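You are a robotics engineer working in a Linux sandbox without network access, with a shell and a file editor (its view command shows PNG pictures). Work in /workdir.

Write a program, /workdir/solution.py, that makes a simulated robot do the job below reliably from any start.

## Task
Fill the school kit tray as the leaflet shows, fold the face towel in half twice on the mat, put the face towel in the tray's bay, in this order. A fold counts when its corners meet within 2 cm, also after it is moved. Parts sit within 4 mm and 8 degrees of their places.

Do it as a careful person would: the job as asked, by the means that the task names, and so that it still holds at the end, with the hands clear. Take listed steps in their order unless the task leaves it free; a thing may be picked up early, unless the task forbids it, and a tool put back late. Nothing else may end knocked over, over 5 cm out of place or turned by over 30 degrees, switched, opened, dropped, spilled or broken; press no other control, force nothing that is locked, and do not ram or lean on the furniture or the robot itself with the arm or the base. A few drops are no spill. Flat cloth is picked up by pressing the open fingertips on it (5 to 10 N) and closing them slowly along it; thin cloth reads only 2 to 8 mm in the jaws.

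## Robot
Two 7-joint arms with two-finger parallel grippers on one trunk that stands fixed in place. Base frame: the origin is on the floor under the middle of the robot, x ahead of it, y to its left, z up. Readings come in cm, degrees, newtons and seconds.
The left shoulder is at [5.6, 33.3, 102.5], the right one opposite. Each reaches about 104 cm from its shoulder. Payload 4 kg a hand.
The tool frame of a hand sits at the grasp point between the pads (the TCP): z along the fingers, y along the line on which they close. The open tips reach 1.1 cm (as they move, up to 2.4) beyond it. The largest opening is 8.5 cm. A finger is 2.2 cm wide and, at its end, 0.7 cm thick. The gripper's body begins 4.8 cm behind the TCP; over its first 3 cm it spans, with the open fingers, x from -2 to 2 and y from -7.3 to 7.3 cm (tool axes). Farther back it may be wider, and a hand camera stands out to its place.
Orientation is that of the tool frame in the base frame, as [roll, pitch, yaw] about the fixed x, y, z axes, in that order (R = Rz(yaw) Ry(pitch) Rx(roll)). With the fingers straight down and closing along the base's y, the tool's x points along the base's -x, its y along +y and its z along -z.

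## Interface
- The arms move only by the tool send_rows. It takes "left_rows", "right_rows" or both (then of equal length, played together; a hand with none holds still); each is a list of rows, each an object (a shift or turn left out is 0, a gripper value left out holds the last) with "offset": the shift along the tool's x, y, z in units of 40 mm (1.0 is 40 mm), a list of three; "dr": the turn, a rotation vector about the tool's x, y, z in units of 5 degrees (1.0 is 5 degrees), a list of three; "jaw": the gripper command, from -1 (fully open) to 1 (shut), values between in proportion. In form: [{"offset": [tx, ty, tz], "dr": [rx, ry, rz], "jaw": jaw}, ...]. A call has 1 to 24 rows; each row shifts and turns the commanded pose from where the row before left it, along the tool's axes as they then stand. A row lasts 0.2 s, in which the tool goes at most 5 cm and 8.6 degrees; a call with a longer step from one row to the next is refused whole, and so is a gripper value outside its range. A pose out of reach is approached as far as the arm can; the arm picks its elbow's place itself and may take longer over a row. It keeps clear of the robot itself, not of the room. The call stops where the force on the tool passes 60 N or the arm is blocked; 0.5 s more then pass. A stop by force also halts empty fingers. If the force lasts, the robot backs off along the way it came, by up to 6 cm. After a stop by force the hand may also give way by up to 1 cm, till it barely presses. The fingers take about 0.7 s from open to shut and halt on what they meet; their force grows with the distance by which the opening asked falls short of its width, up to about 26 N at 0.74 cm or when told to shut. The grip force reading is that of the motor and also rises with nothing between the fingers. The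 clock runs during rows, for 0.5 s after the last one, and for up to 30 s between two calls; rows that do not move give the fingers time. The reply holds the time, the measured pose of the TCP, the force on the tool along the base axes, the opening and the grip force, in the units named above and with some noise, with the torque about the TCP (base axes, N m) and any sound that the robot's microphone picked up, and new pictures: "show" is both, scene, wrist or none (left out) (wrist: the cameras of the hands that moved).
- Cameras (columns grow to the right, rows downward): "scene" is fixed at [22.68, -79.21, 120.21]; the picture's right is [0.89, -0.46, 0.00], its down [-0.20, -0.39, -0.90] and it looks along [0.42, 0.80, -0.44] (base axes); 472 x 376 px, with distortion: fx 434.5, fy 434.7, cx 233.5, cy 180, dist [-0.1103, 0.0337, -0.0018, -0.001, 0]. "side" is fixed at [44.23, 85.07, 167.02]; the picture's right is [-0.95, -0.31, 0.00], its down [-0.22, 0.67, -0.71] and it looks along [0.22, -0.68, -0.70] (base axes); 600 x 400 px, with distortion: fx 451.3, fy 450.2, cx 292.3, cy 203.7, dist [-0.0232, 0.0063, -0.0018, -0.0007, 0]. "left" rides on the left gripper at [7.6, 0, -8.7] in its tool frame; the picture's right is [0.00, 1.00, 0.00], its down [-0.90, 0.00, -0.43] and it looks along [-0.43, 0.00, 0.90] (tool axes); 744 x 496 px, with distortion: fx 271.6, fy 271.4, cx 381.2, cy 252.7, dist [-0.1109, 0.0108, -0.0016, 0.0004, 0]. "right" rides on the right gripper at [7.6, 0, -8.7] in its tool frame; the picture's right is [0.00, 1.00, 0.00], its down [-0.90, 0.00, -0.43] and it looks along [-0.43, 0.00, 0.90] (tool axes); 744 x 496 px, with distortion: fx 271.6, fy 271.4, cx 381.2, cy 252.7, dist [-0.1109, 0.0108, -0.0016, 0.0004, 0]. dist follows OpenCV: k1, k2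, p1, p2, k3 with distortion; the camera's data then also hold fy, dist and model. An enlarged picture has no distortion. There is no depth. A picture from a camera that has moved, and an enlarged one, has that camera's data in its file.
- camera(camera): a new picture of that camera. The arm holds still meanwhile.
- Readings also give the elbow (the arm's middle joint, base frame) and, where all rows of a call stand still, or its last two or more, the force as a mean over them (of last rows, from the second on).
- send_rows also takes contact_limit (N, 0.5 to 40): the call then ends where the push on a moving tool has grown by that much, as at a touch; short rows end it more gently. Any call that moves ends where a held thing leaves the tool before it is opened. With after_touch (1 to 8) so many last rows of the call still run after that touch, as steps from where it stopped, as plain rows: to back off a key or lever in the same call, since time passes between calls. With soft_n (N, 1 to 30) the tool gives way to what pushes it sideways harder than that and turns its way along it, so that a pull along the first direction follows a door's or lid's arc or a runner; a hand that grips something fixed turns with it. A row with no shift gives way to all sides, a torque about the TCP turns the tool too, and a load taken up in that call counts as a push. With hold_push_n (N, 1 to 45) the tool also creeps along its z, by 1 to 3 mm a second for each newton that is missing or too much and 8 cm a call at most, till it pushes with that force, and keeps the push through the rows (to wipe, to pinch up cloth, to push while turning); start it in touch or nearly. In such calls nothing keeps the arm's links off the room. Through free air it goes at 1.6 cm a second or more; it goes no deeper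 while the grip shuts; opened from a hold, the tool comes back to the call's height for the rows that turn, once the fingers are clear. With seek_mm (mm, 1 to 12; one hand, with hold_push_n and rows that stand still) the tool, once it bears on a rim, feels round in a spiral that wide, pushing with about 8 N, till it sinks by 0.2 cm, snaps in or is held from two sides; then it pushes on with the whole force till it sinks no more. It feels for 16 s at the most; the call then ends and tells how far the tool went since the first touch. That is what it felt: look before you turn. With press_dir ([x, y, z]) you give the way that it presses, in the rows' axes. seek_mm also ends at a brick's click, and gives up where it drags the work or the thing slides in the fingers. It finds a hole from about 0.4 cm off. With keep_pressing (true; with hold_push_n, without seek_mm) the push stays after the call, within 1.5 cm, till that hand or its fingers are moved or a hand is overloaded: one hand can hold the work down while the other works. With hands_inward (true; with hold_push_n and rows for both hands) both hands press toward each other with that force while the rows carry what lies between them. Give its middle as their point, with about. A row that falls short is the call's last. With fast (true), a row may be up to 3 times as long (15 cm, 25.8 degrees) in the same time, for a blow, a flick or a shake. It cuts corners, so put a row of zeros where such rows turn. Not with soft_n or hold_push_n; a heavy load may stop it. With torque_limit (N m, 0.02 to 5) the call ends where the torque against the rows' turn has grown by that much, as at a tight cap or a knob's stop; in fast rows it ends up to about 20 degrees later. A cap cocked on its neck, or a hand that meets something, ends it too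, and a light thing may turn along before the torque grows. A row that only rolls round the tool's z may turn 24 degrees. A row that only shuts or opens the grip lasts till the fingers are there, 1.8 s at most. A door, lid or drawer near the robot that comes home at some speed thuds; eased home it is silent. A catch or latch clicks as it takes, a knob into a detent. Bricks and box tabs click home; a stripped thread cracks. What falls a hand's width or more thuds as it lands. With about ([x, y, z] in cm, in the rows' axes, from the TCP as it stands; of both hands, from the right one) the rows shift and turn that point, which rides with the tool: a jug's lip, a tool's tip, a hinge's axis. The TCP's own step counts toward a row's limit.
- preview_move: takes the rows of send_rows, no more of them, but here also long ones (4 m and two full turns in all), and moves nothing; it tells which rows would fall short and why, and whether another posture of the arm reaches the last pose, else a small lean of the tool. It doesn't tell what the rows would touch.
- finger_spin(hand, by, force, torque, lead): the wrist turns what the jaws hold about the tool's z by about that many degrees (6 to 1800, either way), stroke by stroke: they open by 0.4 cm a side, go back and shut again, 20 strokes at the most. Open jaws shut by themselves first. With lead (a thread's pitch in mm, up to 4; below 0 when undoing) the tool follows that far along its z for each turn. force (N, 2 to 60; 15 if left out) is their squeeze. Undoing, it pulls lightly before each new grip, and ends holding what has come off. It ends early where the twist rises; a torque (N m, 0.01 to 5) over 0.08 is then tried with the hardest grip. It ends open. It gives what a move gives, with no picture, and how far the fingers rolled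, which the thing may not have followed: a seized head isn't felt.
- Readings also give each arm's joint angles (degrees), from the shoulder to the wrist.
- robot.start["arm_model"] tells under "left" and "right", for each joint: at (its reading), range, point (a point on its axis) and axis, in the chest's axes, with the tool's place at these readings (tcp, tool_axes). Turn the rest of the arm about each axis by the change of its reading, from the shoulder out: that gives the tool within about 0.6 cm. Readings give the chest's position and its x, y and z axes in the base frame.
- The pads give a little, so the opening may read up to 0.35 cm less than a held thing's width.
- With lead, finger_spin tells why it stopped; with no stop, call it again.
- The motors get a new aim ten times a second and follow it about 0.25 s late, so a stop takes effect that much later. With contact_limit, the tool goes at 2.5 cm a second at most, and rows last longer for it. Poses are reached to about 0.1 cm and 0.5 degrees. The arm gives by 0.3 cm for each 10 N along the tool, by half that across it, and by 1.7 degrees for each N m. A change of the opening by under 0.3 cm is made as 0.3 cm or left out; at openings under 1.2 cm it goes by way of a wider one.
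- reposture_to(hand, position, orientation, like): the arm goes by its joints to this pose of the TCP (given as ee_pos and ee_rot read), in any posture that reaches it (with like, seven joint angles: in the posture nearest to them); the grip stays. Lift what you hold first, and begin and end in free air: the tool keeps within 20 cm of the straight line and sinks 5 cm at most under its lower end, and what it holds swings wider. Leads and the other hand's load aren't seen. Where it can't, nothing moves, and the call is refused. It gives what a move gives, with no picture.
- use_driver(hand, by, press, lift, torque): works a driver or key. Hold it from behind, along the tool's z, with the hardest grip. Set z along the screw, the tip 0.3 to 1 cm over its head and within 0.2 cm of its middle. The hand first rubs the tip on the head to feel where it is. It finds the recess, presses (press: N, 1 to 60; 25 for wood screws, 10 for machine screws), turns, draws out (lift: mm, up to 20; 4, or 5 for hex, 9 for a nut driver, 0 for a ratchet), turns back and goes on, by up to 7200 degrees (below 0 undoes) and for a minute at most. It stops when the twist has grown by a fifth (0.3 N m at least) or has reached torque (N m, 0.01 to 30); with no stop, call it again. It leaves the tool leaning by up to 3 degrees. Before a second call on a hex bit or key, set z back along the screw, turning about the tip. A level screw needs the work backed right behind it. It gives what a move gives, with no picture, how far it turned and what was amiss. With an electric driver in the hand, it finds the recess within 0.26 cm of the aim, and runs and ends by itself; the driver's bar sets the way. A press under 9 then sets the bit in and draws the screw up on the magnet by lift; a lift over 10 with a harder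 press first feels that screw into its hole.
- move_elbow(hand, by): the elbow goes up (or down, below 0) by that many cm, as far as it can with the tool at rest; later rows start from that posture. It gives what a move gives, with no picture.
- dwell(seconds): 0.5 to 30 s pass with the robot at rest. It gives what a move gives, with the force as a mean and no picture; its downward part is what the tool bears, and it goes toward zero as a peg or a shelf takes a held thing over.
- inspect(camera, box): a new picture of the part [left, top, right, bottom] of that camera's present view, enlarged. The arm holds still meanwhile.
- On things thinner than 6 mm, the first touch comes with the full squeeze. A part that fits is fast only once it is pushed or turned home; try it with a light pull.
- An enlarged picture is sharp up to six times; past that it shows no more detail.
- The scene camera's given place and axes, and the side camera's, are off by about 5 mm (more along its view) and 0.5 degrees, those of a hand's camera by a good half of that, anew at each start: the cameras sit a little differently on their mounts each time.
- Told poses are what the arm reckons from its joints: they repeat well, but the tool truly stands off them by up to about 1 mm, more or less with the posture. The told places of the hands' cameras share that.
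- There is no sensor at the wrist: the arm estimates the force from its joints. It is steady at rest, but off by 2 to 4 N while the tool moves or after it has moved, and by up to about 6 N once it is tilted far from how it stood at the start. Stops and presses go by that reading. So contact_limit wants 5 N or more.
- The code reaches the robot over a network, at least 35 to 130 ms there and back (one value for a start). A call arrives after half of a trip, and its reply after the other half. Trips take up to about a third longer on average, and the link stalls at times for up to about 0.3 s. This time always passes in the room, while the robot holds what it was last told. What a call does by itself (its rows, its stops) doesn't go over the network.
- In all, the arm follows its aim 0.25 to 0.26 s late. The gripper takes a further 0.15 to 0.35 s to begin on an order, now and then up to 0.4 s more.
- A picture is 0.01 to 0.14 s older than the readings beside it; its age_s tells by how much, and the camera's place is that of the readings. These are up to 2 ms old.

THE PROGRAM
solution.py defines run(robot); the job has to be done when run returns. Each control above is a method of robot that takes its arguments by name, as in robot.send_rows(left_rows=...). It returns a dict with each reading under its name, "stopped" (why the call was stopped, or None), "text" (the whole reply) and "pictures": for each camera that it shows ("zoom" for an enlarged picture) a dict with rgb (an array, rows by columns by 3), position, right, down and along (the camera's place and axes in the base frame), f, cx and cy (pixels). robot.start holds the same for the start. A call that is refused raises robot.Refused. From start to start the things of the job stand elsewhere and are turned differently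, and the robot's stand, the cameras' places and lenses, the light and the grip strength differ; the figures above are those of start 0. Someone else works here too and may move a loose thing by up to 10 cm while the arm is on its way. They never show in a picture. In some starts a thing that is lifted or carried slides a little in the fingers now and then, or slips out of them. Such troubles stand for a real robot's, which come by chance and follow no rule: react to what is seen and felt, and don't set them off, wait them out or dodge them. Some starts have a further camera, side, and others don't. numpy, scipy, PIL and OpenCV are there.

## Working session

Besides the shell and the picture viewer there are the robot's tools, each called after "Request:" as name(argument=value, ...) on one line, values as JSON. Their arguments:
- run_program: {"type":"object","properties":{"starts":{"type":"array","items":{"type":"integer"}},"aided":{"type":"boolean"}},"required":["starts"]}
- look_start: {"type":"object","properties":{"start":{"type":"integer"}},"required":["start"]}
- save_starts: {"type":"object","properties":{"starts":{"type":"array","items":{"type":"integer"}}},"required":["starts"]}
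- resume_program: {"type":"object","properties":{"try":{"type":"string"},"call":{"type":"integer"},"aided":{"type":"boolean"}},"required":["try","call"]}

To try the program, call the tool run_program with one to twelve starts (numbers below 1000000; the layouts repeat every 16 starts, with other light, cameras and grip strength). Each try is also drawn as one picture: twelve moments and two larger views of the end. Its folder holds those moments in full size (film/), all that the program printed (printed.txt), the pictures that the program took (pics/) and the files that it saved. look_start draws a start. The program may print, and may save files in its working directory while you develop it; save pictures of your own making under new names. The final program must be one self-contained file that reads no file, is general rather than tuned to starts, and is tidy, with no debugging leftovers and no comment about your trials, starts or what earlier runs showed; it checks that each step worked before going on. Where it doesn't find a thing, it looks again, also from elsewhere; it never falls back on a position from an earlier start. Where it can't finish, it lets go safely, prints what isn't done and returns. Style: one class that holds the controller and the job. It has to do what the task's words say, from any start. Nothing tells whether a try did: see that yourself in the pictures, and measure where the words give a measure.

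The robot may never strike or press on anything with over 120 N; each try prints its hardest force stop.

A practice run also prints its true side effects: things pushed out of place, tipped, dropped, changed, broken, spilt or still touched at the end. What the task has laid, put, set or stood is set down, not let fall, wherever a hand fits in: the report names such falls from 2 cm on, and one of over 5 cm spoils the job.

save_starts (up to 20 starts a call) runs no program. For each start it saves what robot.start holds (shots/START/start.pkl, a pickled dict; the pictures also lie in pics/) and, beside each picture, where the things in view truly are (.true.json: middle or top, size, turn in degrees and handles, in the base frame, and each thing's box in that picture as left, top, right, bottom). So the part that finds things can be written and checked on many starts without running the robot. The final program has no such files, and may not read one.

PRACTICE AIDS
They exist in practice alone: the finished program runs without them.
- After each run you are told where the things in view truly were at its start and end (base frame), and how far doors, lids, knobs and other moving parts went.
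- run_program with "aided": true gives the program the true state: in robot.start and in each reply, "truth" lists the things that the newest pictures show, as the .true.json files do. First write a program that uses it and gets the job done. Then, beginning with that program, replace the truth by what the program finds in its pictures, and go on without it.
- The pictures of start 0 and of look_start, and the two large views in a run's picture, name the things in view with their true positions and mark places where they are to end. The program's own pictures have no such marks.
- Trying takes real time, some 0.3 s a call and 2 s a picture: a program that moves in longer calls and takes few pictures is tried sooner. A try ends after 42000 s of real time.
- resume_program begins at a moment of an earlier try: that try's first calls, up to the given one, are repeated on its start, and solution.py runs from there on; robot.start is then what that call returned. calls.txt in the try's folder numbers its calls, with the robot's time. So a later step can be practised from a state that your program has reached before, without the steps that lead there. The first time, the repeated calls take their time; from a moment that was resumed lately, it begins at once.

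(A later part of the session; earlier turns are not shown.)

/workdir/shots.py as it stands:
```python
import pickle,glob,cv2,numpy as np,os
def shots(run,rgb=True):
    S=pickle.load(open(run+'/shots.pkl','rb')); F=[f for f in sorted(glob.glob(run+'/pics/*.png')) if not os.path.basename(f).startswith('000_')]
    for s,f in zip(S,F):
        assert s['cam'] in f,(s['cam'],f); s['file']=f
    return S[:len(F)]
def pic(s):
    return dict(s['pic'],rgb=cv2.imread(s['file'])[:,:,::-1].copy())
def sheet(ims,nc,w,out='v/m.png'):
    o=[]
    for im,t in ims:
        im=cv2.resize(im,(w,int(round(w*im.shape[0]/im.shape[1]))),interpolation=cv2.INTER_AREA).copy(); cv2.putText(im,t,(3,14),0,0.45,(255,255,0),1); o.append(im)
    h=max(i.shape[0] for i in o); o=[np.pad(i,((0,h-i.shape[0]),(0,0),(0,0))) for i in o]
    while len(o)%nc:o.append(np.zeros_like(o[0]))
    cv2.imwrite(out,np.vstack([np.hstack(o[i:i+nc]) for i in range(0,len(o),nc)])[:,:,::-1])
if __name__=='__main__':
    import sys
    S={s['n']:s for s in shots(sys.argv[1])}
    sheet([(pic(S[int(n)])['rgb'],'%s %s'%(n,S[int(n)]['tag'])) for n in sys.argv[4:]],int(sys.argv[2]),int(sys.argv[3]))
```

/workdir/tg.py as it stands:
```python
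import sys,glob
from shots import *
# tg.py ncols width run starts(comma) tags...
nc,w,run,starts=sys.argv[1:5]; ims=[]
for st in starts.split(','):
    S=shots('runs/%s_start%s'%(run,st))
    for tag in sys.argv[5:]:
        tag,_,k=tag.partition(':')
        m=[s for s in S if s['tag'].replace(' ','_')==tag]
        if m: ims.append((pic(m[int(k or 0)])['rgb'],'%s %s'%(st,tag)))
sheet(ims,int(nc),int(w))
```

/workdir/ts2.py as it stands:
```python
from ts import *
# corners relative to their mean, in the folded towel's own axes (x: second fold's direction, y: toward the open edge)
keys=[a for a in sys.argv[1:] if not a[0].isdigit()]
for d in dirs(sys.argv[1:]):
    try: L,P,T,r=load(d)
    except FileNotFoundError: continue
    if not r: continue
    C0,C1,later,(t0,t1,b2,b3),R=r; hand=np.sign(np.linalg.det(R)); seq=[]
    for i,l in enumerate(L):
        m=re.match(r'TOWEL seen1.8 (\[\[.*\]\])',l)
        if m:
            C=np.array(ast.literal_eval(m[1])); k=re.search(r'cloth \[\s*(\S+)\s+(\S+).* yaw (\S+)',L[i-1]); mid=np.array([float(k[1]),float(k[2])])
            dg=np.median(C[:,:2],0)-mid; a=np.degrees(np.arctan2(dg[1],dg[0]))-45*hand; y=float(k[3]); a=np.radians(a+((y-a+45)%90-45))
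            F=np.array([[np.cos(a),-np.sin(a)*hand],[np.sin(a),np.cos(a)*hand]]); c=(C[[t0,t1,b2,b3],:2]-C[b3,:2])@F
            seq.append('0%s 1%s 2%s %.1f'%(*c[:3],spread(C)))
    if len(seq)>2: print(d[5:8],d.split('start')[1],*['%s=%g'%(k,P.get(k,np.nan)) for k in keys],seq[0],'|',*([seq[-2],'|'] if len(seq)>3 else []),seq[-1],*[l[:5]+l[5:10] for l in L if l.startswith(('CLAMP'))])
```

Request:
run_program(starts=[34,35,36,39,41,42,45,46,21,51,52,61], aided=true)

```text
start 34: the program ran to its end; ended at 207 s after 103 calls; force stops 0; side effects: none; picture: runs/036_start34/film.png
truly, at the start (base frame, cm): crayon box middle [32.7, 72.0, 77.7], turned 179.0 degrees; yellow squared notebook middle [51.5, 68.9, 80.6], turned -42.0 degrees; eraser middle [28.1, 68.3, 75.8], turned -66.0 degrees; pencil tube middle [36.0, 51.7, 78.0], turned -53.0 degrees; glue stick middle [25.9, 58.4, 77.2], turned -82.0 degrees; highlighter middle [30.2, 62.4, 77.5], turned -19.0 degrees; face towel middle [55.1, 44.1, 73.3], its own corners [[32.9, 43.3, 73.3], [55.1, 22.8, 73.4], [76.1, 44.7, 73.3], [53.8, 64.8, 74.0]], 100% lying open; mat top [57.4, 43.9, 73.0], turned -45.0 degrees; tray's bay top [75.4, 17.4, 73.4], turned -45.0 degrees; notebook stand middle [51.5, 68.9, 74.6], turned -42.0 degrees
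truly, at the end (base frame, cm): crayon box middle [32.7, 72.0, 77.7], turned 179.0 degrees; yellow squared notebook middle [51.5, 68.9, 80.6], turned -42.0 degrees; eraser middle [28.1, 68.3, 75.8], turned -66.0 degrees; pencil tube middle [36.0, 51.7, 78.0], turned -53.0 degrees; glue stick middle [25.9, 58.4, 77.2], turned -82.0 degrees; highlighter middle [30.2, 62.4, 77.5], turned -19.0 degrees; face towel middle [74.7, 16.3, 75.1], its own corners [[63.3, 16.2, 73.7], [66.0, 16.0, 73.7], [72.6, 22.1, 73.7], [73.0, 6.5, 76.1]], 29% lying open; mat top [57.4, 43.9, 73.0], turned -45.0 degrees; tray's bay top [75.4, 17.4, 73.4], turned -45.0 degrees; notebook stand middle [51.5, 68.9, 74.6], turned -42.0 degrees; kit tray middle [78.9, 20.9, 74.7], turned -45.0 degrees; leaflet middle [81.2, 61.7, 86.3], turned -39.0 degrees
truly, parts that move: left steel cupboard door turns from 0 (shut) to 105 (open) degrees: 0 at the start, 0 to 0 on the way, 0 at the end

start 35: the program ran to its end; ended at 199 s after 102 calls; force stops 0; side effects: none; picture: runs/036_start35/film.png
truly, at the start (base frame, cm): crayon box middle [65.9, 22.9, 77.7], turned -142.0 degrees; yellow squared notebook middle [84.7, 19.8, 80.6], turned -121.0 degrees; eraser middle [76.1, 23.3, 75.8], turned -97.0 degrees; pencil tube middle [64.7, 15.3, 78.0], turned -20.0 degrees; glue stick middle [67.1, 31.4, 77.2], turned -101.0 degrees; highlighter middle [55.4, 26.0, 77.5], turned -110.0 degrees; face towel middle [72.0, -6.9, 73.3], its own corners [[58.3, 10.6, 73.3], [54.7, -19.4, 73.4], [84.8, -23.7, 73.3], [88.4, 6.3, 73.6]], 100% lying open; mat top [71.6, -4.5, 73.0], turned -90.0 degrees; tray's bay top [65.6, -36.0, 73.4], turned -90.0 degrees; kit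 tray middle [70.6, -36.0, 74.7], turned -90.0 degrees
truly, at the end (base frame, cm): crayon box middle [65.9, 22.9, 77.7], turned -142.0 degrees; yellow squared notebook middle [84.7, 19.8, 80.6], turned -121.0 degrees; eraser middle [76.1, 23.3, 75.8], turned -97.0 degrees; pencil tube middle [64.7, 15.3, 78.0], turned -20.0 degrees; glue stick middle [67.1, 31.4, 77.2], turned -101.0 degrees; highlighter middle [55.4, 26.0, 77.5], turned -110.0 degrees; face towel middle [62.8, -33.6, 74.9], its own corners [[58.0, -27.2, 73.7], [55.8, -26.6, 74.2], [56.0, -26.2, 76.6], [62.3, -30.1, 73.6]], 27% lying open; mat top [71.6, -4.5, 73.0], turned -90.0 degrees; tray's bay top [65.0, -35.5, 73.4], turned -90.0 degrees; kit tray middle [70.0, -35.5, 74.7], turned -90.0 degrees; tall riser middle [18.0, 80.5, 79.0], turned 0.0 degrees
truly, parts that move: left steel cupboard door turns from 0 (shut) to 105 (open) degrees: 0 at the start, 0 to 0 on the way, 0 at the end

start 36: the program ran to its end; ended at 192 s after 102 calls; force stops 0; side effects: none; picture: runs/036_start36/film.png
truly, at the start (base frame, cm): crayon box middle [75.8, 25.6, 77.7], turned 145.0 degrees; yellow squared notebook middle [73.8, 36.3, 80.6], turned -117.0 degrees; eraser middle [61.7, 43.8, 75.8], turned -84.0 degrees; pencil tube middle [64.0, 33.7, 78.0], turned -138.0 degrees; glue stick middle [65.6, 40.4, 77.2], turned -79.0 degrees; highlighter middle [67.6, 47.4, 77.5], turned -79.0 degrees; face towel middle [70.9, 3.6, 73.3], its own corners [[53.2, 17.0, 73.3], [57.5, -13.0, 73.4], [87.6, -9.2, 73.3], [83.3, 20.6, 73.6]], 100% lying open; mat top [71.6, 5.5, 73.0], turned -90.0 degrees; tray's bay top [65.6, -26.0, 73.4], turned -90.0 degrees; notebook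 stand middle [73.8, 36.3, 74.6], turned -117.0 degrees
truly, at the end (base frame, cm): crayon box middle [75.8, 25.6, 77.7], turned 145.0 degrees; yellow squared notebook middle [73.8, 36.3, 80.6], turned -117.0 degrees; eraser middle [61.7, 43.8, 75.8], turned -84.0 degrees; pencil tube middle [64.0, 33.7, 78.0], turned -138.0 degrees; glue stick middle [65.6, 40.4, 77.2], turned -79.0 degrees; highlighter middle [67.6, 47.4, 77.5], turned -79.0 degrees; face towel middle [64.3, -25.4, 74.7], its own corners [[57.7, -19.4, 73.7], [56.5, -18.1, 73.8], [57.3, -16.7, 73.8], [60.5, -20.0, 73.6]], 29% lying open; mat top [71.6, 5.5, 73.0], turned -90.0 degrees; tray's bay top [65.6, -26.0, 73.4], turned -90.0 degrees; kit tray middle [70.6, -26.0, 74.7], turned -90.0 degrees; notebook stand middle [73.8, 36.3, 74.6], turned -117.0 degrees
truly, parts that move: left steel cupboard door turns from 0 (shut) to 105 (open) degrees: 0 at the start, 0 to 0 on the way, 0 at the end

start 39: the program ran to its end; ended at 204 s after 102 calls; force stops 0; side effects: none; picture: runs/036_start39/film.png
truly, at the start (base frame, cm): crayon box middle [37.3, 51.1, 77.7], turned 96.0 degrees; yellow squared notebook middle [45.6, 67.7, 80.6], turned -8.0 degrees; eraser middle [30.1, 75.1, 75.8], turned -47.0 degrees; pencil tube middle [32.7, 61.6, 78.0], turned -121.0 degrees; glue stick middle [24.0, 54.2, 77.2], turned -35.0 degrees; highlighter middle [25.8, 71.3, 77.5], turned -47.0 degrees; face towel middle [58.3, 41.8, 73.3], its own corners [[36.3, 39.0, 73.3], [60.3, 20.6, 73.4], [79.2, 44.4, 73.3], [55.2, 62.7, 73.6]], 100% lying open; mat top [57.4, 43.9, 73.0], turned -45.0 degrees; tray's bay top [75.4, 17.4, 73.4], turned -45.0 degrees;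 notebook stand middle [45.6, 67.7, 74.6], turned -8.0 degrees
truly, at the end (base frame, cm): crayon box middle [37.3, 51.1, 77.7], turned 96.0 degrees; yellow squared notebook middle [45.6, 67.7, 80.6], turned -8.0 degrees; eraser middle [30.1, 75.1, 75.8], turned -47.0 degrees; pencil tube middle [32.7, 61.6, 78.0], turned -121.0 degrees; glue stick middle [24.0, 54.2, 77.2], turned -35.0 degrees; highlighter middle [25.8, 71.3, 77.5], turned -47.0 degrees; face towel middle [75.1, 16.2, 74.8], its own corners [[63.6, 16.0, 75.5], [65.7, 18.1, 73.7], [65.6, 17.1, 73.7], [70.2, 16.7, 73.7]], 28% lying open; mat top [57.4, 43.9, 73.0], turned -45.0 degrees; tray's bay top [75.4, 17.4, 73.4], turned -45.0 degrees; notebook stand middle [45.6, 67.7, 74.6], turned -8.0 degrees; kit tray middle [78.9, 20.9, 74.7], turned -45.0 degrees; leaflet middle [78.9, 60.8, 86.3], turned -46.0 degrees
truly, parts that move: left steel cupboard door turns from 0 (shut) to 105 (open) degrees: 0 at the start, 0 to 0 on the way, 0 at the end

start 41: the program ran to its end; ended at 198 s after 102 calls; force stops 0; side effects: none; picture: runs/036_start41/film.png
truly, at the start (base frame, cm): crayon box middle [29.1, 71.6, 77.7], turned -64.0 degrees; yellow squared notebook middle [47.2, 74.9, 80.6], turned -84.0 degrees; eraser middle [25.5, 65.9, 75.8], turned -77.0 degrees; pencil tube middle [42.6, 63.5, 78.0], turned 87.0 degrees; glue stick middle [34.9, 58.6, 77.2], turned -74.0 degrees; highlighter middle [22.2, 62.5, 77.5], turned -50.0 degrees; face towel middle [60.6, 45.9, 73.3], its own corners [[38.5, 44.1, 73.3], [61.5, 24.6, 73.4], [81.6, 47.3, 73.3], [58.6, 66.9, 73.6]], 100% lying open; mat top [57.4, 43.9, 73.0], turned -45.0 degrees; tray's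 bay top [75.4, 17.4, 73.4], turned -45.0 degrees; notebook stand middle [47.2, 74.9, 74.6], turned -84.0 degrees
truly, at the end (base frame, cm): crayon box middle [29.1, 71.6, 77.7], turned -64.0 degrees; yellow squared notebook middle [47.2, 74.9, 80.6], turned -84.0 degrees; eraser middle [25.5, 65.9, 75.8], turned -77.0 degrees; pencil tube middle [42.6, 63.5, 78.0], turned 87.0 degrees; glue stick middle [34.9, 58.6, 77.2], turned -74.0 degrees; highlighter middle [22.2, 62.5, 77.5], turned -50.0 degrees; face towel middle [70.3, 17.0, 75.0], its own corners [[60.7, 17.8, 76.8], [62.3, 17.8, 73.7], [65.5, 17.8, 73.7], [65.4, 17.0, 74.1]], 22% lying open; mat top [57.4, 43.9, 73.0], turned -45.0 degrees; tray's bay top [74.4, 17.3, 73.4], turned -46.0 degrees; notebook stand middle [47.2, 74.9, 74.6], turned -84.0 degrees; kit tray middle [78.0, 20.8, 74.7], turned -46.0 degrees
truly, parts that move: left steel cupboard door turns from 0 (shut) to 105 (open) degrees: 0 at the start, 0 to 0 on the way, 0 at the end

start 42: the program ran to its end; ended at 189 s after 103 calls; force stops 0; side effects: none; picture: runs/036_start42/film.png
truly, at the start (base frame, cm): crayon box middle [61.7, 32.2, 77.7], turned -85.0 degrees; yellow squared notebook middle [77.4, 20.4, 80.6], turned -113.0 degrees; eraser middle [71.9, 36.0, 75.8], turned -119.0 degrees; pencil tube middle [66.2, 23.7, 78.0], turned -22.0 degrees; glue stick middle [55.7, 17.4, 77.2], turned -90.0 degrees; highlighter middle [67.0, 36.2, 77.5], turned -79.0 degrees; face towel middle [70.7, -7.5, 73.3], its own corners [[56.2, 9.3, 73.3], [54.0, -20.9, 73.4], [84.3, -23.6, 73.3], [86.4, 6.5, 73.6]], 100% lying open; mat top [71.6, -4.5, 73.0], turned -90.0 degrees; tray's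 bay top [65.6, -36.0, 73.4], turned -90.0 degrees; notebook stand middle [77.4, 20.4, 74.6], turned -113.0 degrees
truly, at the end (base frame, cm): crayon box middle [61.7, 32.2, 77.7], turned -85.0 degrees; yellow squared notebook middle [77.4, 20.4, 80.6], turned -113.0 degrees; eraser middle [71.9, 36.0, 75.8], turned -119.0 degrees; pencil tube middle [66.2, 23.7, 78.0], turned -22.0 degrees; glue stick middle [55.7, 17.4, 77.2], turned -90.0 degrees; highlighter middle [67.0, 36.2, 77.5], turned -79.0 degrees; face towel middle [62.8, -34.1, 75.2], its own corners [[56.3, -30.1, 73.7], [56.7, -29.3, 73.7], [56.3, -27.9, 74.5], [59.8, -30.2, 73.9]], 24% lying open; mat top [71.6, -4.5, 73.0], turned -90.0 degrees; tray's bay top [65.6, -36.0, 73.4], turned -90.0 degrees; kit tray middle [70.6, -36.0, 74.7], turned -90.0 degrees; tall riser middle [18.0, 80.5, 79.0], turned 0.0 degrees
truly, parts that move: left steel cupboard door turns from 0 (shut) to 105 (open) degrees: 0 at the start, 0 to 0 on the way, 0 at the end

start 45: the program ran to its end; ended at 184 s after 100 calls; force stops 0; side effects: none; picture: runs/036_start45/film.png
truly, at the start (base frame, cm): crayon box middle [59.8, 51.5, 77.7], turned 126.0 degrees; yellow squared notebook middle [75.4, 35.7, 80.6], turned -59.0 degrees; eraser middle [64.2, 35.3, 75.8], turned -108.0 degrees; pencil tube middle [76.8, 47.1, 78.0], turned -54.0 degrees; glue stick middle [61.4, 27.9, 77.2], turned -107.0 degrees; highlighter middle [70.8, 48.4, 77.5], turned -125.0 degrees; face towel middle [69.4, 4.6, 73.3], its own corners [[53.5, 20.1, 73.3], [54.0, -10.1, 73.4], [84.3, -10.3, 73.3], [83.9, 19.9, 73.6]], 100% lying open; mat top [71.6, 5.5, 73.0], turned -90.0 degrees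; tray's bay top [65.6, -26.0, 73.4], turned -90.0 degrees; tall riser middle [18.0, 90.5, 79.0], turned 0.0 degrees; purple notebook pack middle [17.5, 98.5, 83.9], turned 0.0 degrees; kit tray middle [70.6, -26.0, 74.7], turned -90.0 degrees; blue notebook pack middle [17.5, 104.5, 83.9], turned 0.0 degrees; tall riser middle [4.0, 90.5, 79.0], turned 0.0 degrees
truly, at the end (base frame, cm): crayon box middle [59.8, 51.5, 77.7], turned 126.0 degrees; yellow squared notebook middle [75.4, 35.7, 80.6], turned -59.0 degrees; eraser middle [64.2, 35.3, 75.8], turned -108.0 degrees; pencil tube middle [76.8, 47.1, 78.0], turned -54.0 degrees; glue stick middle [61.4, 27.9, 77.2], turned -107.0 degrees; highlighter middle [70.8, 48.4, 77.5], turned -125.0 degrees; face towel middle [63.1, -24.1, 75.0], its own corners [[58.7, -19.3, 73.7], [56.6, -18.3, 73.7], [57.0, -16.8, 73.7], [62.1, -22.9, 73.6]], 25% lying open; mat top [71.6, 5.5, 73.0], turned -90.0 degrees; tray's bay top [65.6, -26.0, 73.4], turned -90.0 degrees; kit tray middle [70.6, -26.0, 74.7], turned -90.0 degrees; notebook stand middle [75.4, 35.7, 74.6], turned -59.0 degrees
truly, parts that move: left steel cupboard door turns from 0 (shut) to 105 (open) degrees: 0 at the start, 0 to 0 on the way, 0 at the end

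start 46: the program ran to its end; ended at 190 s after 100 calls; force stops 0; side effects: none; picture: runs/036_start46/film.png
truly, at the start (base frame, cm): crayon box middle [57.0, 25.9, 77.7], turned -162.0 degrees; yellow squared notebook middle [79.3, 32.8, 80.6], turned -64.0 degrees; eraser middle [73.0, 45.2, 75.8], turned -72.0 degrees; pencil tube middle [63.9, 51.0, 78.0], turned -29.0 degrees; glue stick middle [66.5, 29.3, 77.2], turned -67.0 degrees; highlighter middle [66.7, 40.0, 77.5], turned -84.0 degrees; face towel middle [74.3, 2.7, 73.3], its own corners [[58.0, 17.8, 73.3], [59.2, -12.4, 73.4], [89.6, -11.8, 73.3], [88.4, 18.4, 73.6]], 100% lying open; mat top [71.6, 5.5, 73.0], turned -90.0 degrees; tray's bay top [65.6, -26.0, 73.4], turned -90.0 degrees; tall riser middle [18.0, 90.5, 79.0], turned 0.0 degrees; purple notebook pack middle [17.5, 98.5, 83.9], turned 0.0 degrees; blue notebook pack middle [17.5, 104.5, 83.9], turned 0.0 degrees
truly, at the end (base frame, cm): crayon box middle [57.0, 25.9, 77.7], turned -162.0 degrees; yellow squared notebook middle [79.3, 32.8, 80.6], turned -64.0 degrees; eraser middle [73.0, 45.2, 75.8], turned -72.0 degrees; pencil tube middle [63.9, 51.0, 78.0], turned -29.0 degrees; glue stick middle [66.5, 29.3, 77.2], turned -67.0 degrees; highlighter middle [66.7, 40.0, 77.5], turned -84.0 degrees; face towel middle [63.1, -23.8, 74.8], its own corners [[56.4, -17.0, 73.7], [55.8, -17.0, 74.2], [56.7, -15.8, 74.6], [62.0, -22.4, 73.6]], 26% lying open; mat top [71.6, 5.5, 73.0], turned -90.0 degrees; tray's bay top [65.0, -25.3, 73.4], turned -91.0 degrees; kit tray middle [70.0, -25.4, 74.7], turned -91.0 degrees
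truly, parts that move: left steel cupboard door turns from 0 (shut) to 105 (open) degrees: 0 at the start, 0 to 0 on the way, 0 at the end

start 21: the program ran to its end; ended at 181 s after 99 calls; force stops 0; side effects: none; picture: runs/036_start21/film.png
truly, at the start (base frame, cm): crayon box middle [75.2, 49.1, 77.7], turned -162.0 degrees; yellow squared notebook middle [70.4, 36.2, 80.6], turned -109.0 degrees; eraser middle [61.9, 45.5, 75.8], turned -98.0 degrees; pencil tube middle [59.9, 54.2, 78.0], turned 66.0 degrees; glue stick middle [66.1, 44.6, 77.2], turned -92.0 degrees; highlighter middle [69.6, 49.3, 77.5], turned -86.0 degrees; face towel middle [71.3, 8.2, 73.3], its own corners [[55.7, 24.0, 73.3], [55.6, -6.3, 73.4], [86.0, -6.9, 73.3], [86.0, 23.3, 73.6]], 100% lying open; mat top [71.6, 10.5, 73.0], turned -90.0 degrees; tray's bay top [65.6, -21.0, 73.4], turned -90.0 degrees; notebook stand middle [70.4, 36.2, 74.6], turned -109.0 degrees
truly, at the end (base frame, cm): crayon box middle [75.2, 49.1, 77.7], turned -162.0 degrees; yellow squared notebook middle [70.4, 36.2, 80.6], turned -109.0 degrees; eraser middle [61.9, 45.5, 75.8], turned -98.0 degrees; pencil tube middle [59.9, 54.2, 78.0], turned 66.0 degrees; glue stick middle [66.1, 44.6, 77.2], turned -92.0 degrees; highlighter middle [69.6, 49.3, 77.5], turned -86.0 degrees; face towel middle [65.8, -22.0, 75.0], its own corners [[57.6, -15.5, 73.7], [57.3, -14.1, 73.8], [59.3, -12.1, 73.7], [63.1, -19.4, 73.7]], 29% lying open; mat top [71.6, 10.5, 73.0], turned -90.0 degrees; tray's bay top [65.6, -21.0, 73.4], turned -90.0 degrees; kit tray middle [70.6, -21.0, 74.7], turned -90.0 degrees; notebook stand middle [70.4, 36.2, 74.6], turned -109.0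 degrees
truly, parts that move: left steel cupboard door turns from 0 (shut) to 105 (open) degrees: 0 at the start, 0 to 0 on the way, 0 at the end

start 51: the program ran to its end; ended at 196 s after 102 calls; force stops 0; side effects: none; picture: runs/036_start51/film.png
truly, at the start (base frame, cm): crayon box middle [65.9, 22.9, 77.7], turned -142.0 degrees; yellow squared notebook middle [84.7, 19.8, 80.6], turned -121.0 degrees; eraser middle [76.1, 23.3, 75.8], turned -97.0 degrees; pencil tube middle [64.7, 15.3, 78.0], turned -20.0 degrees; glue stick middle [67.1, 31.4, 77.2], turned -101.0 degrees; highlighter middle [55.4, 26.0, 77.5], turned -110.0 degrees; face towel middle [72.0, -6.9, 73.3], its own corners [[58.3, 10.6, 73.3], [54.7, -19.4, 73.4], [84.8, -23.7, 73.3], [88.4, 6.3, 73.6]], 100% lying open; mat top [71.6, -4.5, 73.0], turned -90.0 degrees; tray's bay top [65.6, -36.0, 73.4], turned -90.0 degrees; kit tray middle [70.6, -36.0, 74.7], turned -90.0 degrees; notebook stand middle [84.7, 19.8, 74.6], turned -121.0 degrees
truly, at the end (base frame, cm): crayon box middle [65.9, 22.9, 77.7], turned -142.0 degrees; yellow squared notebook middle [84.7, 19.8, 80.6], turned -121.0 degrees; eraser middle [76.1, 23.3, 75.8], turned -97.0 degrees; pencil tube middle [64.7, 15.3, 78.0], turned -20.0 degrees; glue stick middle [67.1, 31.4, 77.2], turned -101.0 degrees; highlighter middle [55.4, 26.0, 77.5], turned -110.0 degrees; face towel middle [62.9, -34.2, 74.9], its own corners [[58.8, -28.5, 73.7], [56.3, -28.4, 73.9], [56.0, -27.0, 76.8], [61.7, -31.7, 73.6]], 25% lying open; mat top [71.6, -4.5, 73.0], turned -90.0 degrees; tray's bay top [65.6, -36.0, 73.4], turned -90.0 degrees; kit tray middle [70.6, -36.0, 74.7],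 turned -90.0 degrees
truly, parts that move: left steel cupboard door turns from 0 (shut) to 105 (open) degrees: 0 at the start, 0 to 0 on the way, 0 at the end

start 52: the program ran to its end; ended at 195 s after 102 calls; force stops 0; side effects: none; picture: runs/036_start52/film.png
truly, at the start (base frame, cm): crayon box middle [75.8, 25.6, 77.7], turned 145.0 degrees; yellow squared notebook middle [73.8, 36.3, 80.6], turned -117.0 degrees; eraser middle [61.7, 43.8, 75.8], turned -84.0 degrees; pencil tube middle [64.0, 33.7, 78.0], turned -138.0 degrees; glue stick middle [65.6, 40.4, 77.2], turned -79.0 degrees; highlighter middle [67.6, 47.4, 77.5], turned -79.0 degrees; face towel middle [70.9, 3.6, 73.3], its own corners [[53.2, 17.0, 73.3], [57.5, -13.0, 73.4], [87.6, -9.2, 73.3], [83.3, 20.6, 73.6]], 100% lying open; mat top [71.6, 5.5, 73.0], turned -90.0 degrees; tray's bay top [65.6, -26.0, 73.4], turned -90.0 degrees; notebook stand middle [73.8, 36.3, 74.6], turned -117.0 degrees
truly, at the end (base frame, cm): crayon box middle [75.8, 25.6, 77.7], turned 145.0 degrees; yellow squared notebook middle [73.8, 36.3, 80.6], turned -117.0 degrees; eraser middle [61.7, 43.8, 75.8], turned -84.0 degrees; pencil tube middle [64.0, 33.7, 78.0], turned -138.0 degrees; glue stick middle [65.6, 40.4, 77.2], turned -79.0 degrees; highlighter middle [67.6, 47.4, 77.5], turned -79.0 degrees; face towel middle [64.2, -25.4, 74.7], its own corners [[56.9, -19.5, 73.7], [56.3, -18.4, 73.7], [57.6, -16.7, 73.7], [59.3, -20.6, 73.7]], 29% lying open; mat top [71.6, 5.5, 73.0], turned -90.0 degrees; tray's bay top [65.6, -26.0, 73.4], turned -90.0 degrees; kit tray middle [70.6, -26.0, 74.7], turned -90.0 degrees; notebook stand middle [73.8, 36.3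, 74.6], turned -117.0 degrees
truly, parts that move: left steel cupboard door turns from 0 (shut) to 105 (open) degrees: 0 at the start, 0 to 0 on the way, 0 at the end

start 61: the program ran to its end; ended at 189 s after 100 calls; force stops 0; side effects: none; picture: runs/036_start61/film.png
truly, at the start (base frame, cm): crayon box middle [59.8, 51.5, 77.7], turned 126.0 degrees; yellow squared notebook middle [75.4, 35.7, 80.6], turned -59.0 degrees; eraser middle [64.2, 35.3, 75.8], turned -108.0 degrees; pencil tube middle [76.8, 47.1, 78.0], turned -54.0 degrees; glue stick middle [61.4, 27.9, 77.2], turned -107.0 degrees; highlighter middle [70.8, 48.4, 77.5], turned -125.0 degrees; face towel middle [69.4, 4.6, 73.3], its own corners [[53.5, 20.1, 73.3], [54.0, -10.1, 73.4], [84.3, -10.3, 73.3], [83.9, 19.9, 73.6]], 100% lying open; mat top [71.6, 5.5, 73.0], turned -90.0 degrees; tray's bay top [65.6, -26.0, 73.4], turned -90.0 degrees; tall riser middle [18.0, 90.5, 79.0], turned 0.0 degrees; kit tray middle [70.6, -26.0, 74.7], turned -90.0 degrees; purple notebook pack middle [17.5, 98.5, 83.9], turned 0.0 degrees; blue notebook pack middle [17.5, 104.5, 83.9], turned 0.0 degrees; tall riser middle [4.0, 90.5, 79.0], turned 0.0 degrees; red notebook pack middle [4.5, 98.5, 83.9], turned 0.0 degrees
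truly, at the end (base frame, cm): crayon box middle [59.8, 51.5, 77.7], turned 126.0 degrees; yellow squared notebook middle [75.4, 35.7, 80.6], turned -59.0 degrees; eraser middle [64.2, 35.3, 75.8], turned -108.0 degrees; pencil tube middle [76.8, 47.1, 78.0], turned -54.0 degrees; glue stick middle [61.4, 27.9, 77.2], turned -107.0 degrees; highlighter middle [70.8, 48.4, 77.5], turned -125.0 degrees; face towel middle [62.8, -24.0, 75.0], its own corners [[58.4, -19.6, 73.7], [57.9, -19.0, 73.7], [56.7, -16.8, 75.4], [64.1, -21.9, 73.6]], 24% lying open; mat top [71.6, 5.5, 73.0], turned -90.0 degrees; tray's bay top [65.6, -26.0, 73.4], turned -90.0 degrees; kit tray middle [70.6, -26.0, 74.7], turned -90.0 degrees; notebook stand middle [75.4, 35.7, 74.6], turned -59.0 degrees
truly, parts that move: left steel cupboard door turns from 0 (shut) to 105 (open) degrees: 0 at the start, 0 to 0 on the way, 0 at the end
```

```bash
cd /workdir; python ts.py 036 pos slack2 | cut -c1-190; python ts2.py 036 force | cut -c1-200; grep -H -E "INBAY|GATHER" runs/036_*/log.txt | sed 's/runs.036_start//; s/.log.txt//' | awk -F: '{a[$1]=a[$1]" | "substr($2,1,22)} END{for(k in a) print k,a[k]}'
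```

```text
036  21 L5  pos=7.4  slack2=0.6  f1 0[ 0.7 -0.3] 1-2[ 1.9 -0.3] | mv-1.6 0[ 0.6 -0.1] 1[ 0.4  0.3] 2[-0.7  0.4] 1.4 | 2.2 6.7 8.2 8.2 w L0.47 R0.44 L1.04 c1 is R
036  34 L2  pos=7.4  slack2=0.3  f1 0[ 0.6 -0.1] 1-2[ 2.3  0.0] | mv-2.2 0[ 0.6  0.0] 1[-0.2  0.1] 2[ 0.3 -0.4] 0.8 | 2.5 15.5 15.6 15.6 w L0.41 R0.49 L0.76 c1 is R
036  35 L3  pos=9    slack2=0.3  f1 0[ 0.6  0.7] 1-2[ 1.7 -0.2] | mv-1.3 0[ 0.6  0.8] 1[-0.0  0.8] 2[-0.8  0.3] 1.5 | 2.0 6.9 7.4 7.4 w L0.48 R0.36 R0.71 c1 is R
036  36 L4  pos=7.4  slack2=0.6  f1 0[ 0.5 -0.5] 1-2[ 1.7 -0.4] | mv-1.0 0[ 0.5 -0.5] 1[ 0.2 -0.2] 2[-0.9 -0.1] 1.4 | 2.3 2.1 4.6 4.6 w L0.49 R0.43 R0.93 c1 is R
036  39 L7  pos=9    slack2=0.3  f1 0[ 0.5 -0.2] 1-2[ 2.3  0.1] | mv-2.0 0[ 0.6 -0.2] 1[ 1.3 -2.3] 2[ 0.7 -2.2] 2.6 | 2.3 4.4 6.6 6.6 w L0.40 R0.40 L0.47 c1 is R
036  41 L9  pos=7.4  slack2=0.3  f1 0[ 0.8 -0.6] 1-2[ 2.4 -0.1] | mv-2.3 0[ 0.9 -0.4] 1[ 0.4 -0.6] 2[ 1.0 -1.2] 1.6 | 2.2 4.6 4.8 4.8 w L0.40 R0.40 L0.65 c1 is R
036  42 L10 pos=9    slack2=0.6  f1 0[ 0.3  0.4] 1-2[ 2.3 -0.2] | mv-2.1 0[ 0.3  0.6] 1[-0.8  0.4] 2[-1.0  0.4] 1.2 | 2.0 4.8 4.2 4.2 w L0.44 R0.40 R0.73 c1 is R
036  45 L13 pos=7.4  slack2=0.3  f1 0[ 0.3  0.2] 1-2[ 1.5 -0.1] | mv-1.3 0[ 0.3  0.3] 1[ 0.2 -0.1] 2[-1.0 -0.1] 1.4 | 2.2 7.0 8.0 8.0 w L0.43 R0.43 L1.05 c1 is R
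036  46 L14 pos=9    slack2=0.3  f1 0[ 0.7  0.1] 1-2[ 1.9 -0.3] | mv-1.4 0[ 0.7  0.3] 1[ 0.4  0.1] 2[-2.2  0.3] 2.9 | 2.4 6.3 8.5 8.5 w L0.44 R0.40 L0.68 c1 is R
036  51 L3  pos=9    slack2=0.3  f1 0[ 0.7 -0.0] 1-2[ 2.0 -0.3] | mv-1.4 0[ 0.7  0.2] 1[ 0.2 -0.1] 2[-0.4 -0.2] 1.3 | 2.0 7.3 7.4 7.4 w L0.49 R0.53 L1.05 c1 is R
036  52 L4  pos=7.4  slack2=0.3  f1 0[ 0.6  0.1] 1-2[ 2.1  0.0] | mv-1.3 0[ 0.6  0.2] 1[ 0.8  0.3] 2[-0.5  1.1] 1.5 | 1.7 1.9 4.3 4.3 w L0.49 R0.41 R0.65 c1 is R
036  61 L13 pos=9    slack2=0.6  f1 0[ 0.2 -0.5] 1-2[ 1.4 -0.5] | mv-2.1 0[ 0.3 -0.4] 1[-0.2 -0.6] 2[-1.3 -0.8] 1.6 | 2.5 8.7 9.0 9.0 w L0.44 R0.41 L0.88 c1 is R
036 21 force=4 0[ 0.6 -0.2] 1[ 0.4  0.2] 2[-0.7  0.4] 1.4 | 0[ 5.9  3.3] 1[ 5.7  3.6] 2[ 3.9  4.9] 6.7 | 0[ 6.2  2.7] 1[ 6.8  4.0] 2[ 5.2  6.4] 8.2 CLAMP 0.88
036 34 force=4 0[ 0.6  0.0] 1[-0.2  0.1] 2[ 0.3 -0.4] 0.8 | 0[ 8.7 -12.8] 1[11.9 -1.8] 2[11.2 -1.6] 15.5 | 0[ 9.4 -12.4] 1[11.2 -3.6] 2[13.5 -2.2] 15.6 CLAMP 0.81
036 35 force=8 0[ 0.7  0.8] 1[ 0.0  0.8] 2[-0.8  0.3] 1.5 | 0[ 5.9  3.3] 1[ 6.2  3.2] 2[ 5.3  3.0] 6.9 | 0[ 4.3  2.8] 1[ 6.5  3.4] 2[ 6.3  3.8] 7.4 CLAMP 0.92
036 36 force=4 0[ 0.5 -0.5] 1[ 0.2 -0.2] 2[-0.9 -0.1] 1.4 | 0[ 2.1  0.4] 1[ 2.1 -0.1] 2[ 0.8  0.3] 2.1 | 0[ 2.8  0.5] 1[ 4.0  1.8] 2[ 3.3  3.2] 4.6 CLAMP 1.28
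036 39 force=4 0[ 0.6 -0.2] 1[ 1.4 -2.2] 2[ 0.7 -2.2] 2.6 | 0[ 3.1  3.1] 1[ 3.8  1.6] 2[ 2.9  2.3] 4.4 | 0[ 3.7  2.7] 1[ 4.3  1.9] 2[ 4.5  4.8] 6.6 CLAMP 1.0
036 41 force=8 0[ 0.9 -0.4] 1[ 0.4 -0.6] 2[ 1.1 -1.2] 1.6 | 0[ 3.4  2.7] 1[ 3.4  2.7] 2[ 3.5  3.0] 4.6 | 0[ 0.5 -0.6] 1[ 2.7  1.8] 2[ 3.7  2.9] 4.8 CLAMP 0.95
036 42 force=4 0[ 0.3  0.6] 1[-0.8  0.4] 2[-1.0  0.4] 1.2 | 0[ 4.4  2.0] 1[ 4.0  2.0] 2[ 3.5  2.5] 4.8 | 0[ 3.5  0.1] 1[ 3.1  0.9] 2[ 3.5  2.3] 4.2 CLAMP 0.84
036 45 force=4 0[ 0.3  0.3] 1[ 0.2 -0.1] 2[-1.0 -0.1] 1.4 | 0[ 5.0  4.9] 1[ 5.2  4.4] 2[ 3.9  4.8] 7.0 | 0[ 3.5  3.5] 1[ 5.6  4.5] 2[ 5.2  6.0] 8.0 CLAMP 1.05
036 46 force=8 0[ 0.7  0.3] 1[ 0.4  0.1] 2[-2.2  0.4] 2.9 | 0[ 4.8  4.1] 1[ 5.0  3.4] 2[ 3.6  3.9] 6.3 | 0[ 5.7  5.3] 1[ 6.3  5.3] 2[ 5.4  6.5] 8.5 CLAMP 1.08
036 51 force=4 0[ 0.7  0.2] 1[ 0.2 -0.1] 2[-0.4 -0.2] 1.3 | 0[ 5.3  5.0] 1[ 5.9  4.2] 2[ 5.0  4.4] 7.3 | 0[ 2.9  3.2] 1[ 5.4  3.3] 2[ 5.7  4.7] 7.4 CLAMP 0.94
036 52 force=8 0[ 0.6  0.2] 1[ 0.8  0.3] 2[-0.5  1.1] 1.5 | 0[ 1.3  0.3] 1[ 1.3  0.1] 2[-0.3  1.2] 1.9 | 0[ 2.4  1.0] 1[ 3.1  2.1] 2[ 1.8  3.8] 4.3 CLAMP 1.05
036 61 force=4 0[ 0.3 -0.4] 1[-0.2 -0.6] 2[-1.3 -0.8] 1.6 | 0[ 7.5  4.2] 1[ 7.8  4.0] 2[ 6.7  4.4] 8.7 | 0[ 5.7  2.2] 1[ 6.2  2.8] 2[ 7.5  5.0] 9.0 CLAMP 1.21
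21  | GATHER1 -0.07235591428 | GATHER2 1.656344480985 | INBAY [ 1.1  -0.53  0. | INBAY [-0.04 -0.15  0.
34  | GATHER1 -0.79096594338 | GATHER2 2.299900969085 | INBAY [ 1.79 -1.5   0. | INBAY [-1.14 -0.81  0.
35  | GATHER1 -0.82888827803 | GATHER2 1.419280975109 | INBAY [ 1.05 -0.22  0. | INBAY [-3.47  0.33  0.
36  | GATHER1 0.250553059232 | GATHER2 1.369965873317 | INBAY [1.09 0.21 0.  ] | INBAY [-1.64 -0.27  0.
39  | GATHER1 -0.70219309118 | GATHER2 2.026548867398 | INBAY [ 1.13 -0.8   0. | INBAY [-0.8  -0.35  0.
41  | GATHER1 -0.55945195865 | GATHER2 2.388038604781 | INBAY [1.57 0.38 0.  ] | INBAY [-4.86  0.45  0.
42  | GATHER1 -0.42827087719 | GATHER2 2.284840466221 | INBAY [ 1.2  -1.09  0. | INBAY [-3.55  0.11  0.
45  | GATHER1 -0.03348315246 | GATHER2 1.422226869554 | INBAY [ 0.93 -0.73  0. | INBAY [-2.97  0.2   0.
46  | GATHER1 -0.51476518204 | GATHER2 1.480564221372 | INBAY [ 0.9 -0.8  0. ] | INBAY [-3.24  0.43  0.
51  | GATHER1 -0.43559133460 | GATHER2 1.529827294945 | INBAY [ 1.43 -0.27  0. | INBAY [-2.95  0.11  0.
52  | GATHER1 -0.46173744194 | GATHER2 1.465094081578 | INBAY [ 1.01 -0.28  0. | INBAY [-1.41 -0.58  0.
61  | GATHER1 0.253929537258 | GATHER2 2.191163227349 | INBAY [ 0.54 -0.1   0. | INBAY [-2.86  0.3   0.
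```

```bash
cd /workdir; python tg.py 6 320 036 35,36,39,42,51,52 under clamped see_towel:4
```

```text
(no output)
```

View /workdir/v/m.png

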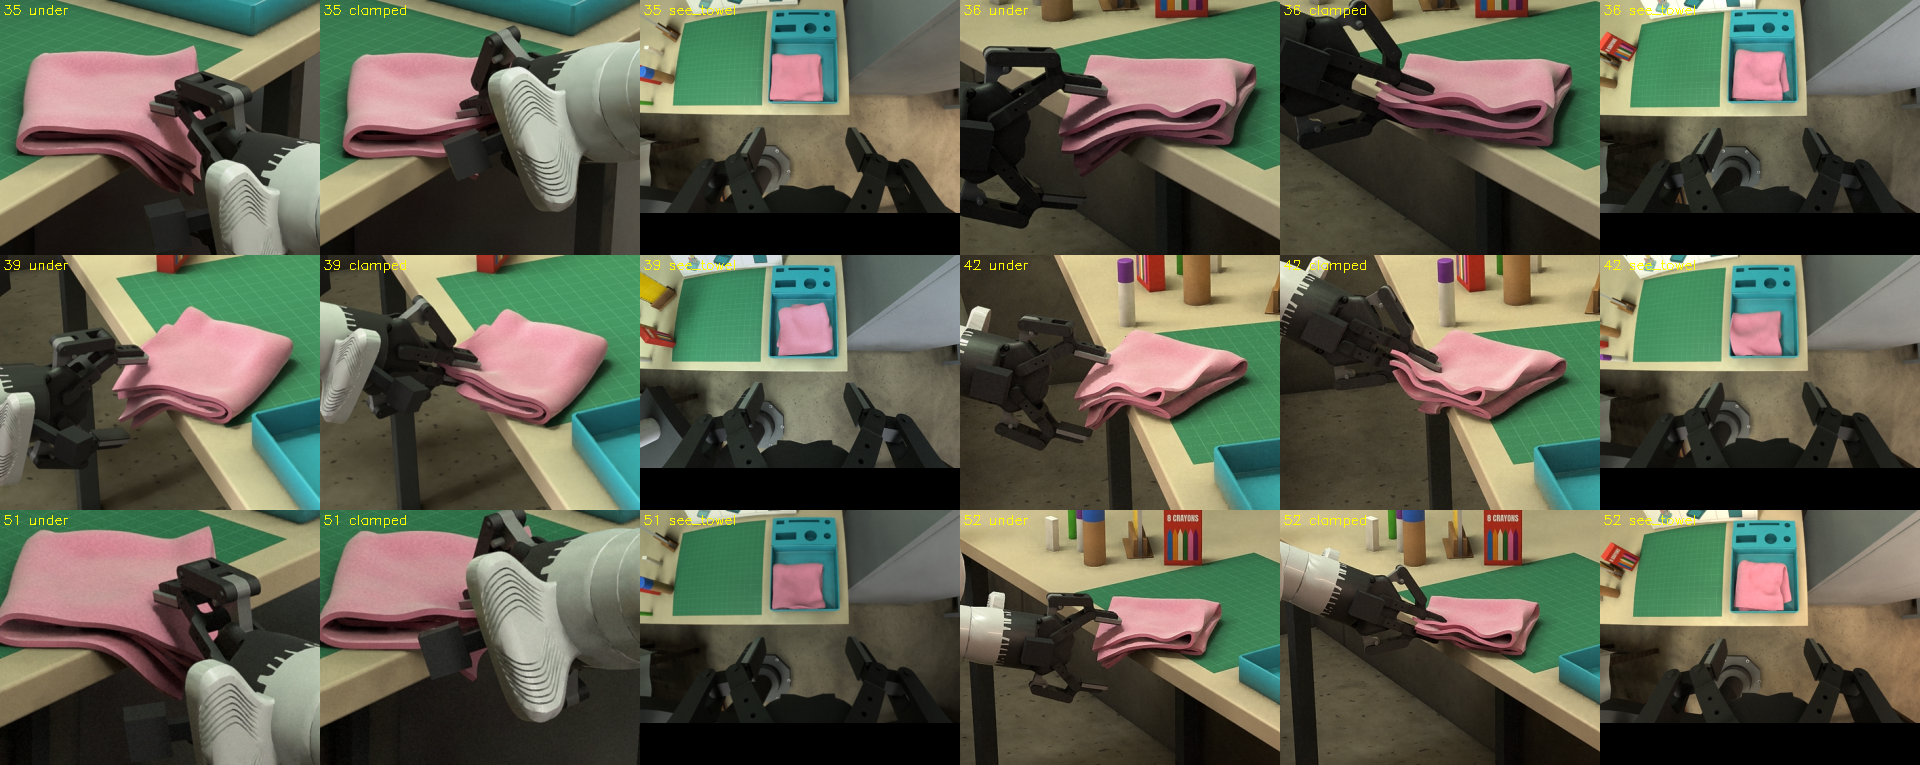

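```bash
cd /workdir; ls; ls src; wc -l src/*.py; cat mk.sh 2>/dev/null || cat src/mk.sh
```

```text
__pycache__
base.py
core.py
dump.py
e1.py
ed.py
geo.py
hand.py
lay.py
mk.sh
mont.py
mounts.pkl
pics
pv.py
q.sh
runs
shots
shots.py
solution.py
src
start0
t.py
t1.py
t10.py
t11.py
t12.py
t2.py
t3.py
t4.py
t5.py
t6.py
t7.py
t8.py
t9.py
tc.py
te.py
tedge.py
tg.py
tplan.py
ts.py
ts2.py
tstat.py
tv.py
tw.py
tw2.py
v
_q.py
a_head.py
a_see.py
aid1.py
b_move.py
c_see.py
d_plan.py
dev.py
dev2.py
e_parts.py
f_towel.py
x1.py
x2.py
x3.py
x4.py
x5.py
x6.py
x7.py
x8.py
x9.py
     1 src/_q.py
   280 src/a_head.py
   271 src/a_see.py
    68 src/aid1.py
   175 src/b_move.py
   254 src/c_see.py
   135 src/d_plan.py
    47 src/dev.py
    69 src/dev2.py
   225 src/e_parts.py
   257 src/f_towel.py
    24 src/x1.py
    31 src/x2.py
     9 src/x3.py
    16 src/x4.py
    61 src/x5.py
    50 src/x6.py
    60 src/x7.py
    58 src/x8.py
    74 src/x9.py
  2165 total
#!/bin/bash
cd /workdir/src; cat a_head.py a_see.py b_move.py c_see.py d_plan.py e_parts.py $( [ -f f_towel.py ] && echo f_towel.py ) dev.py dev2.py "$@" > ../solution.py; python -m py_compile ../solution.py && wc -l ../solution.py
```

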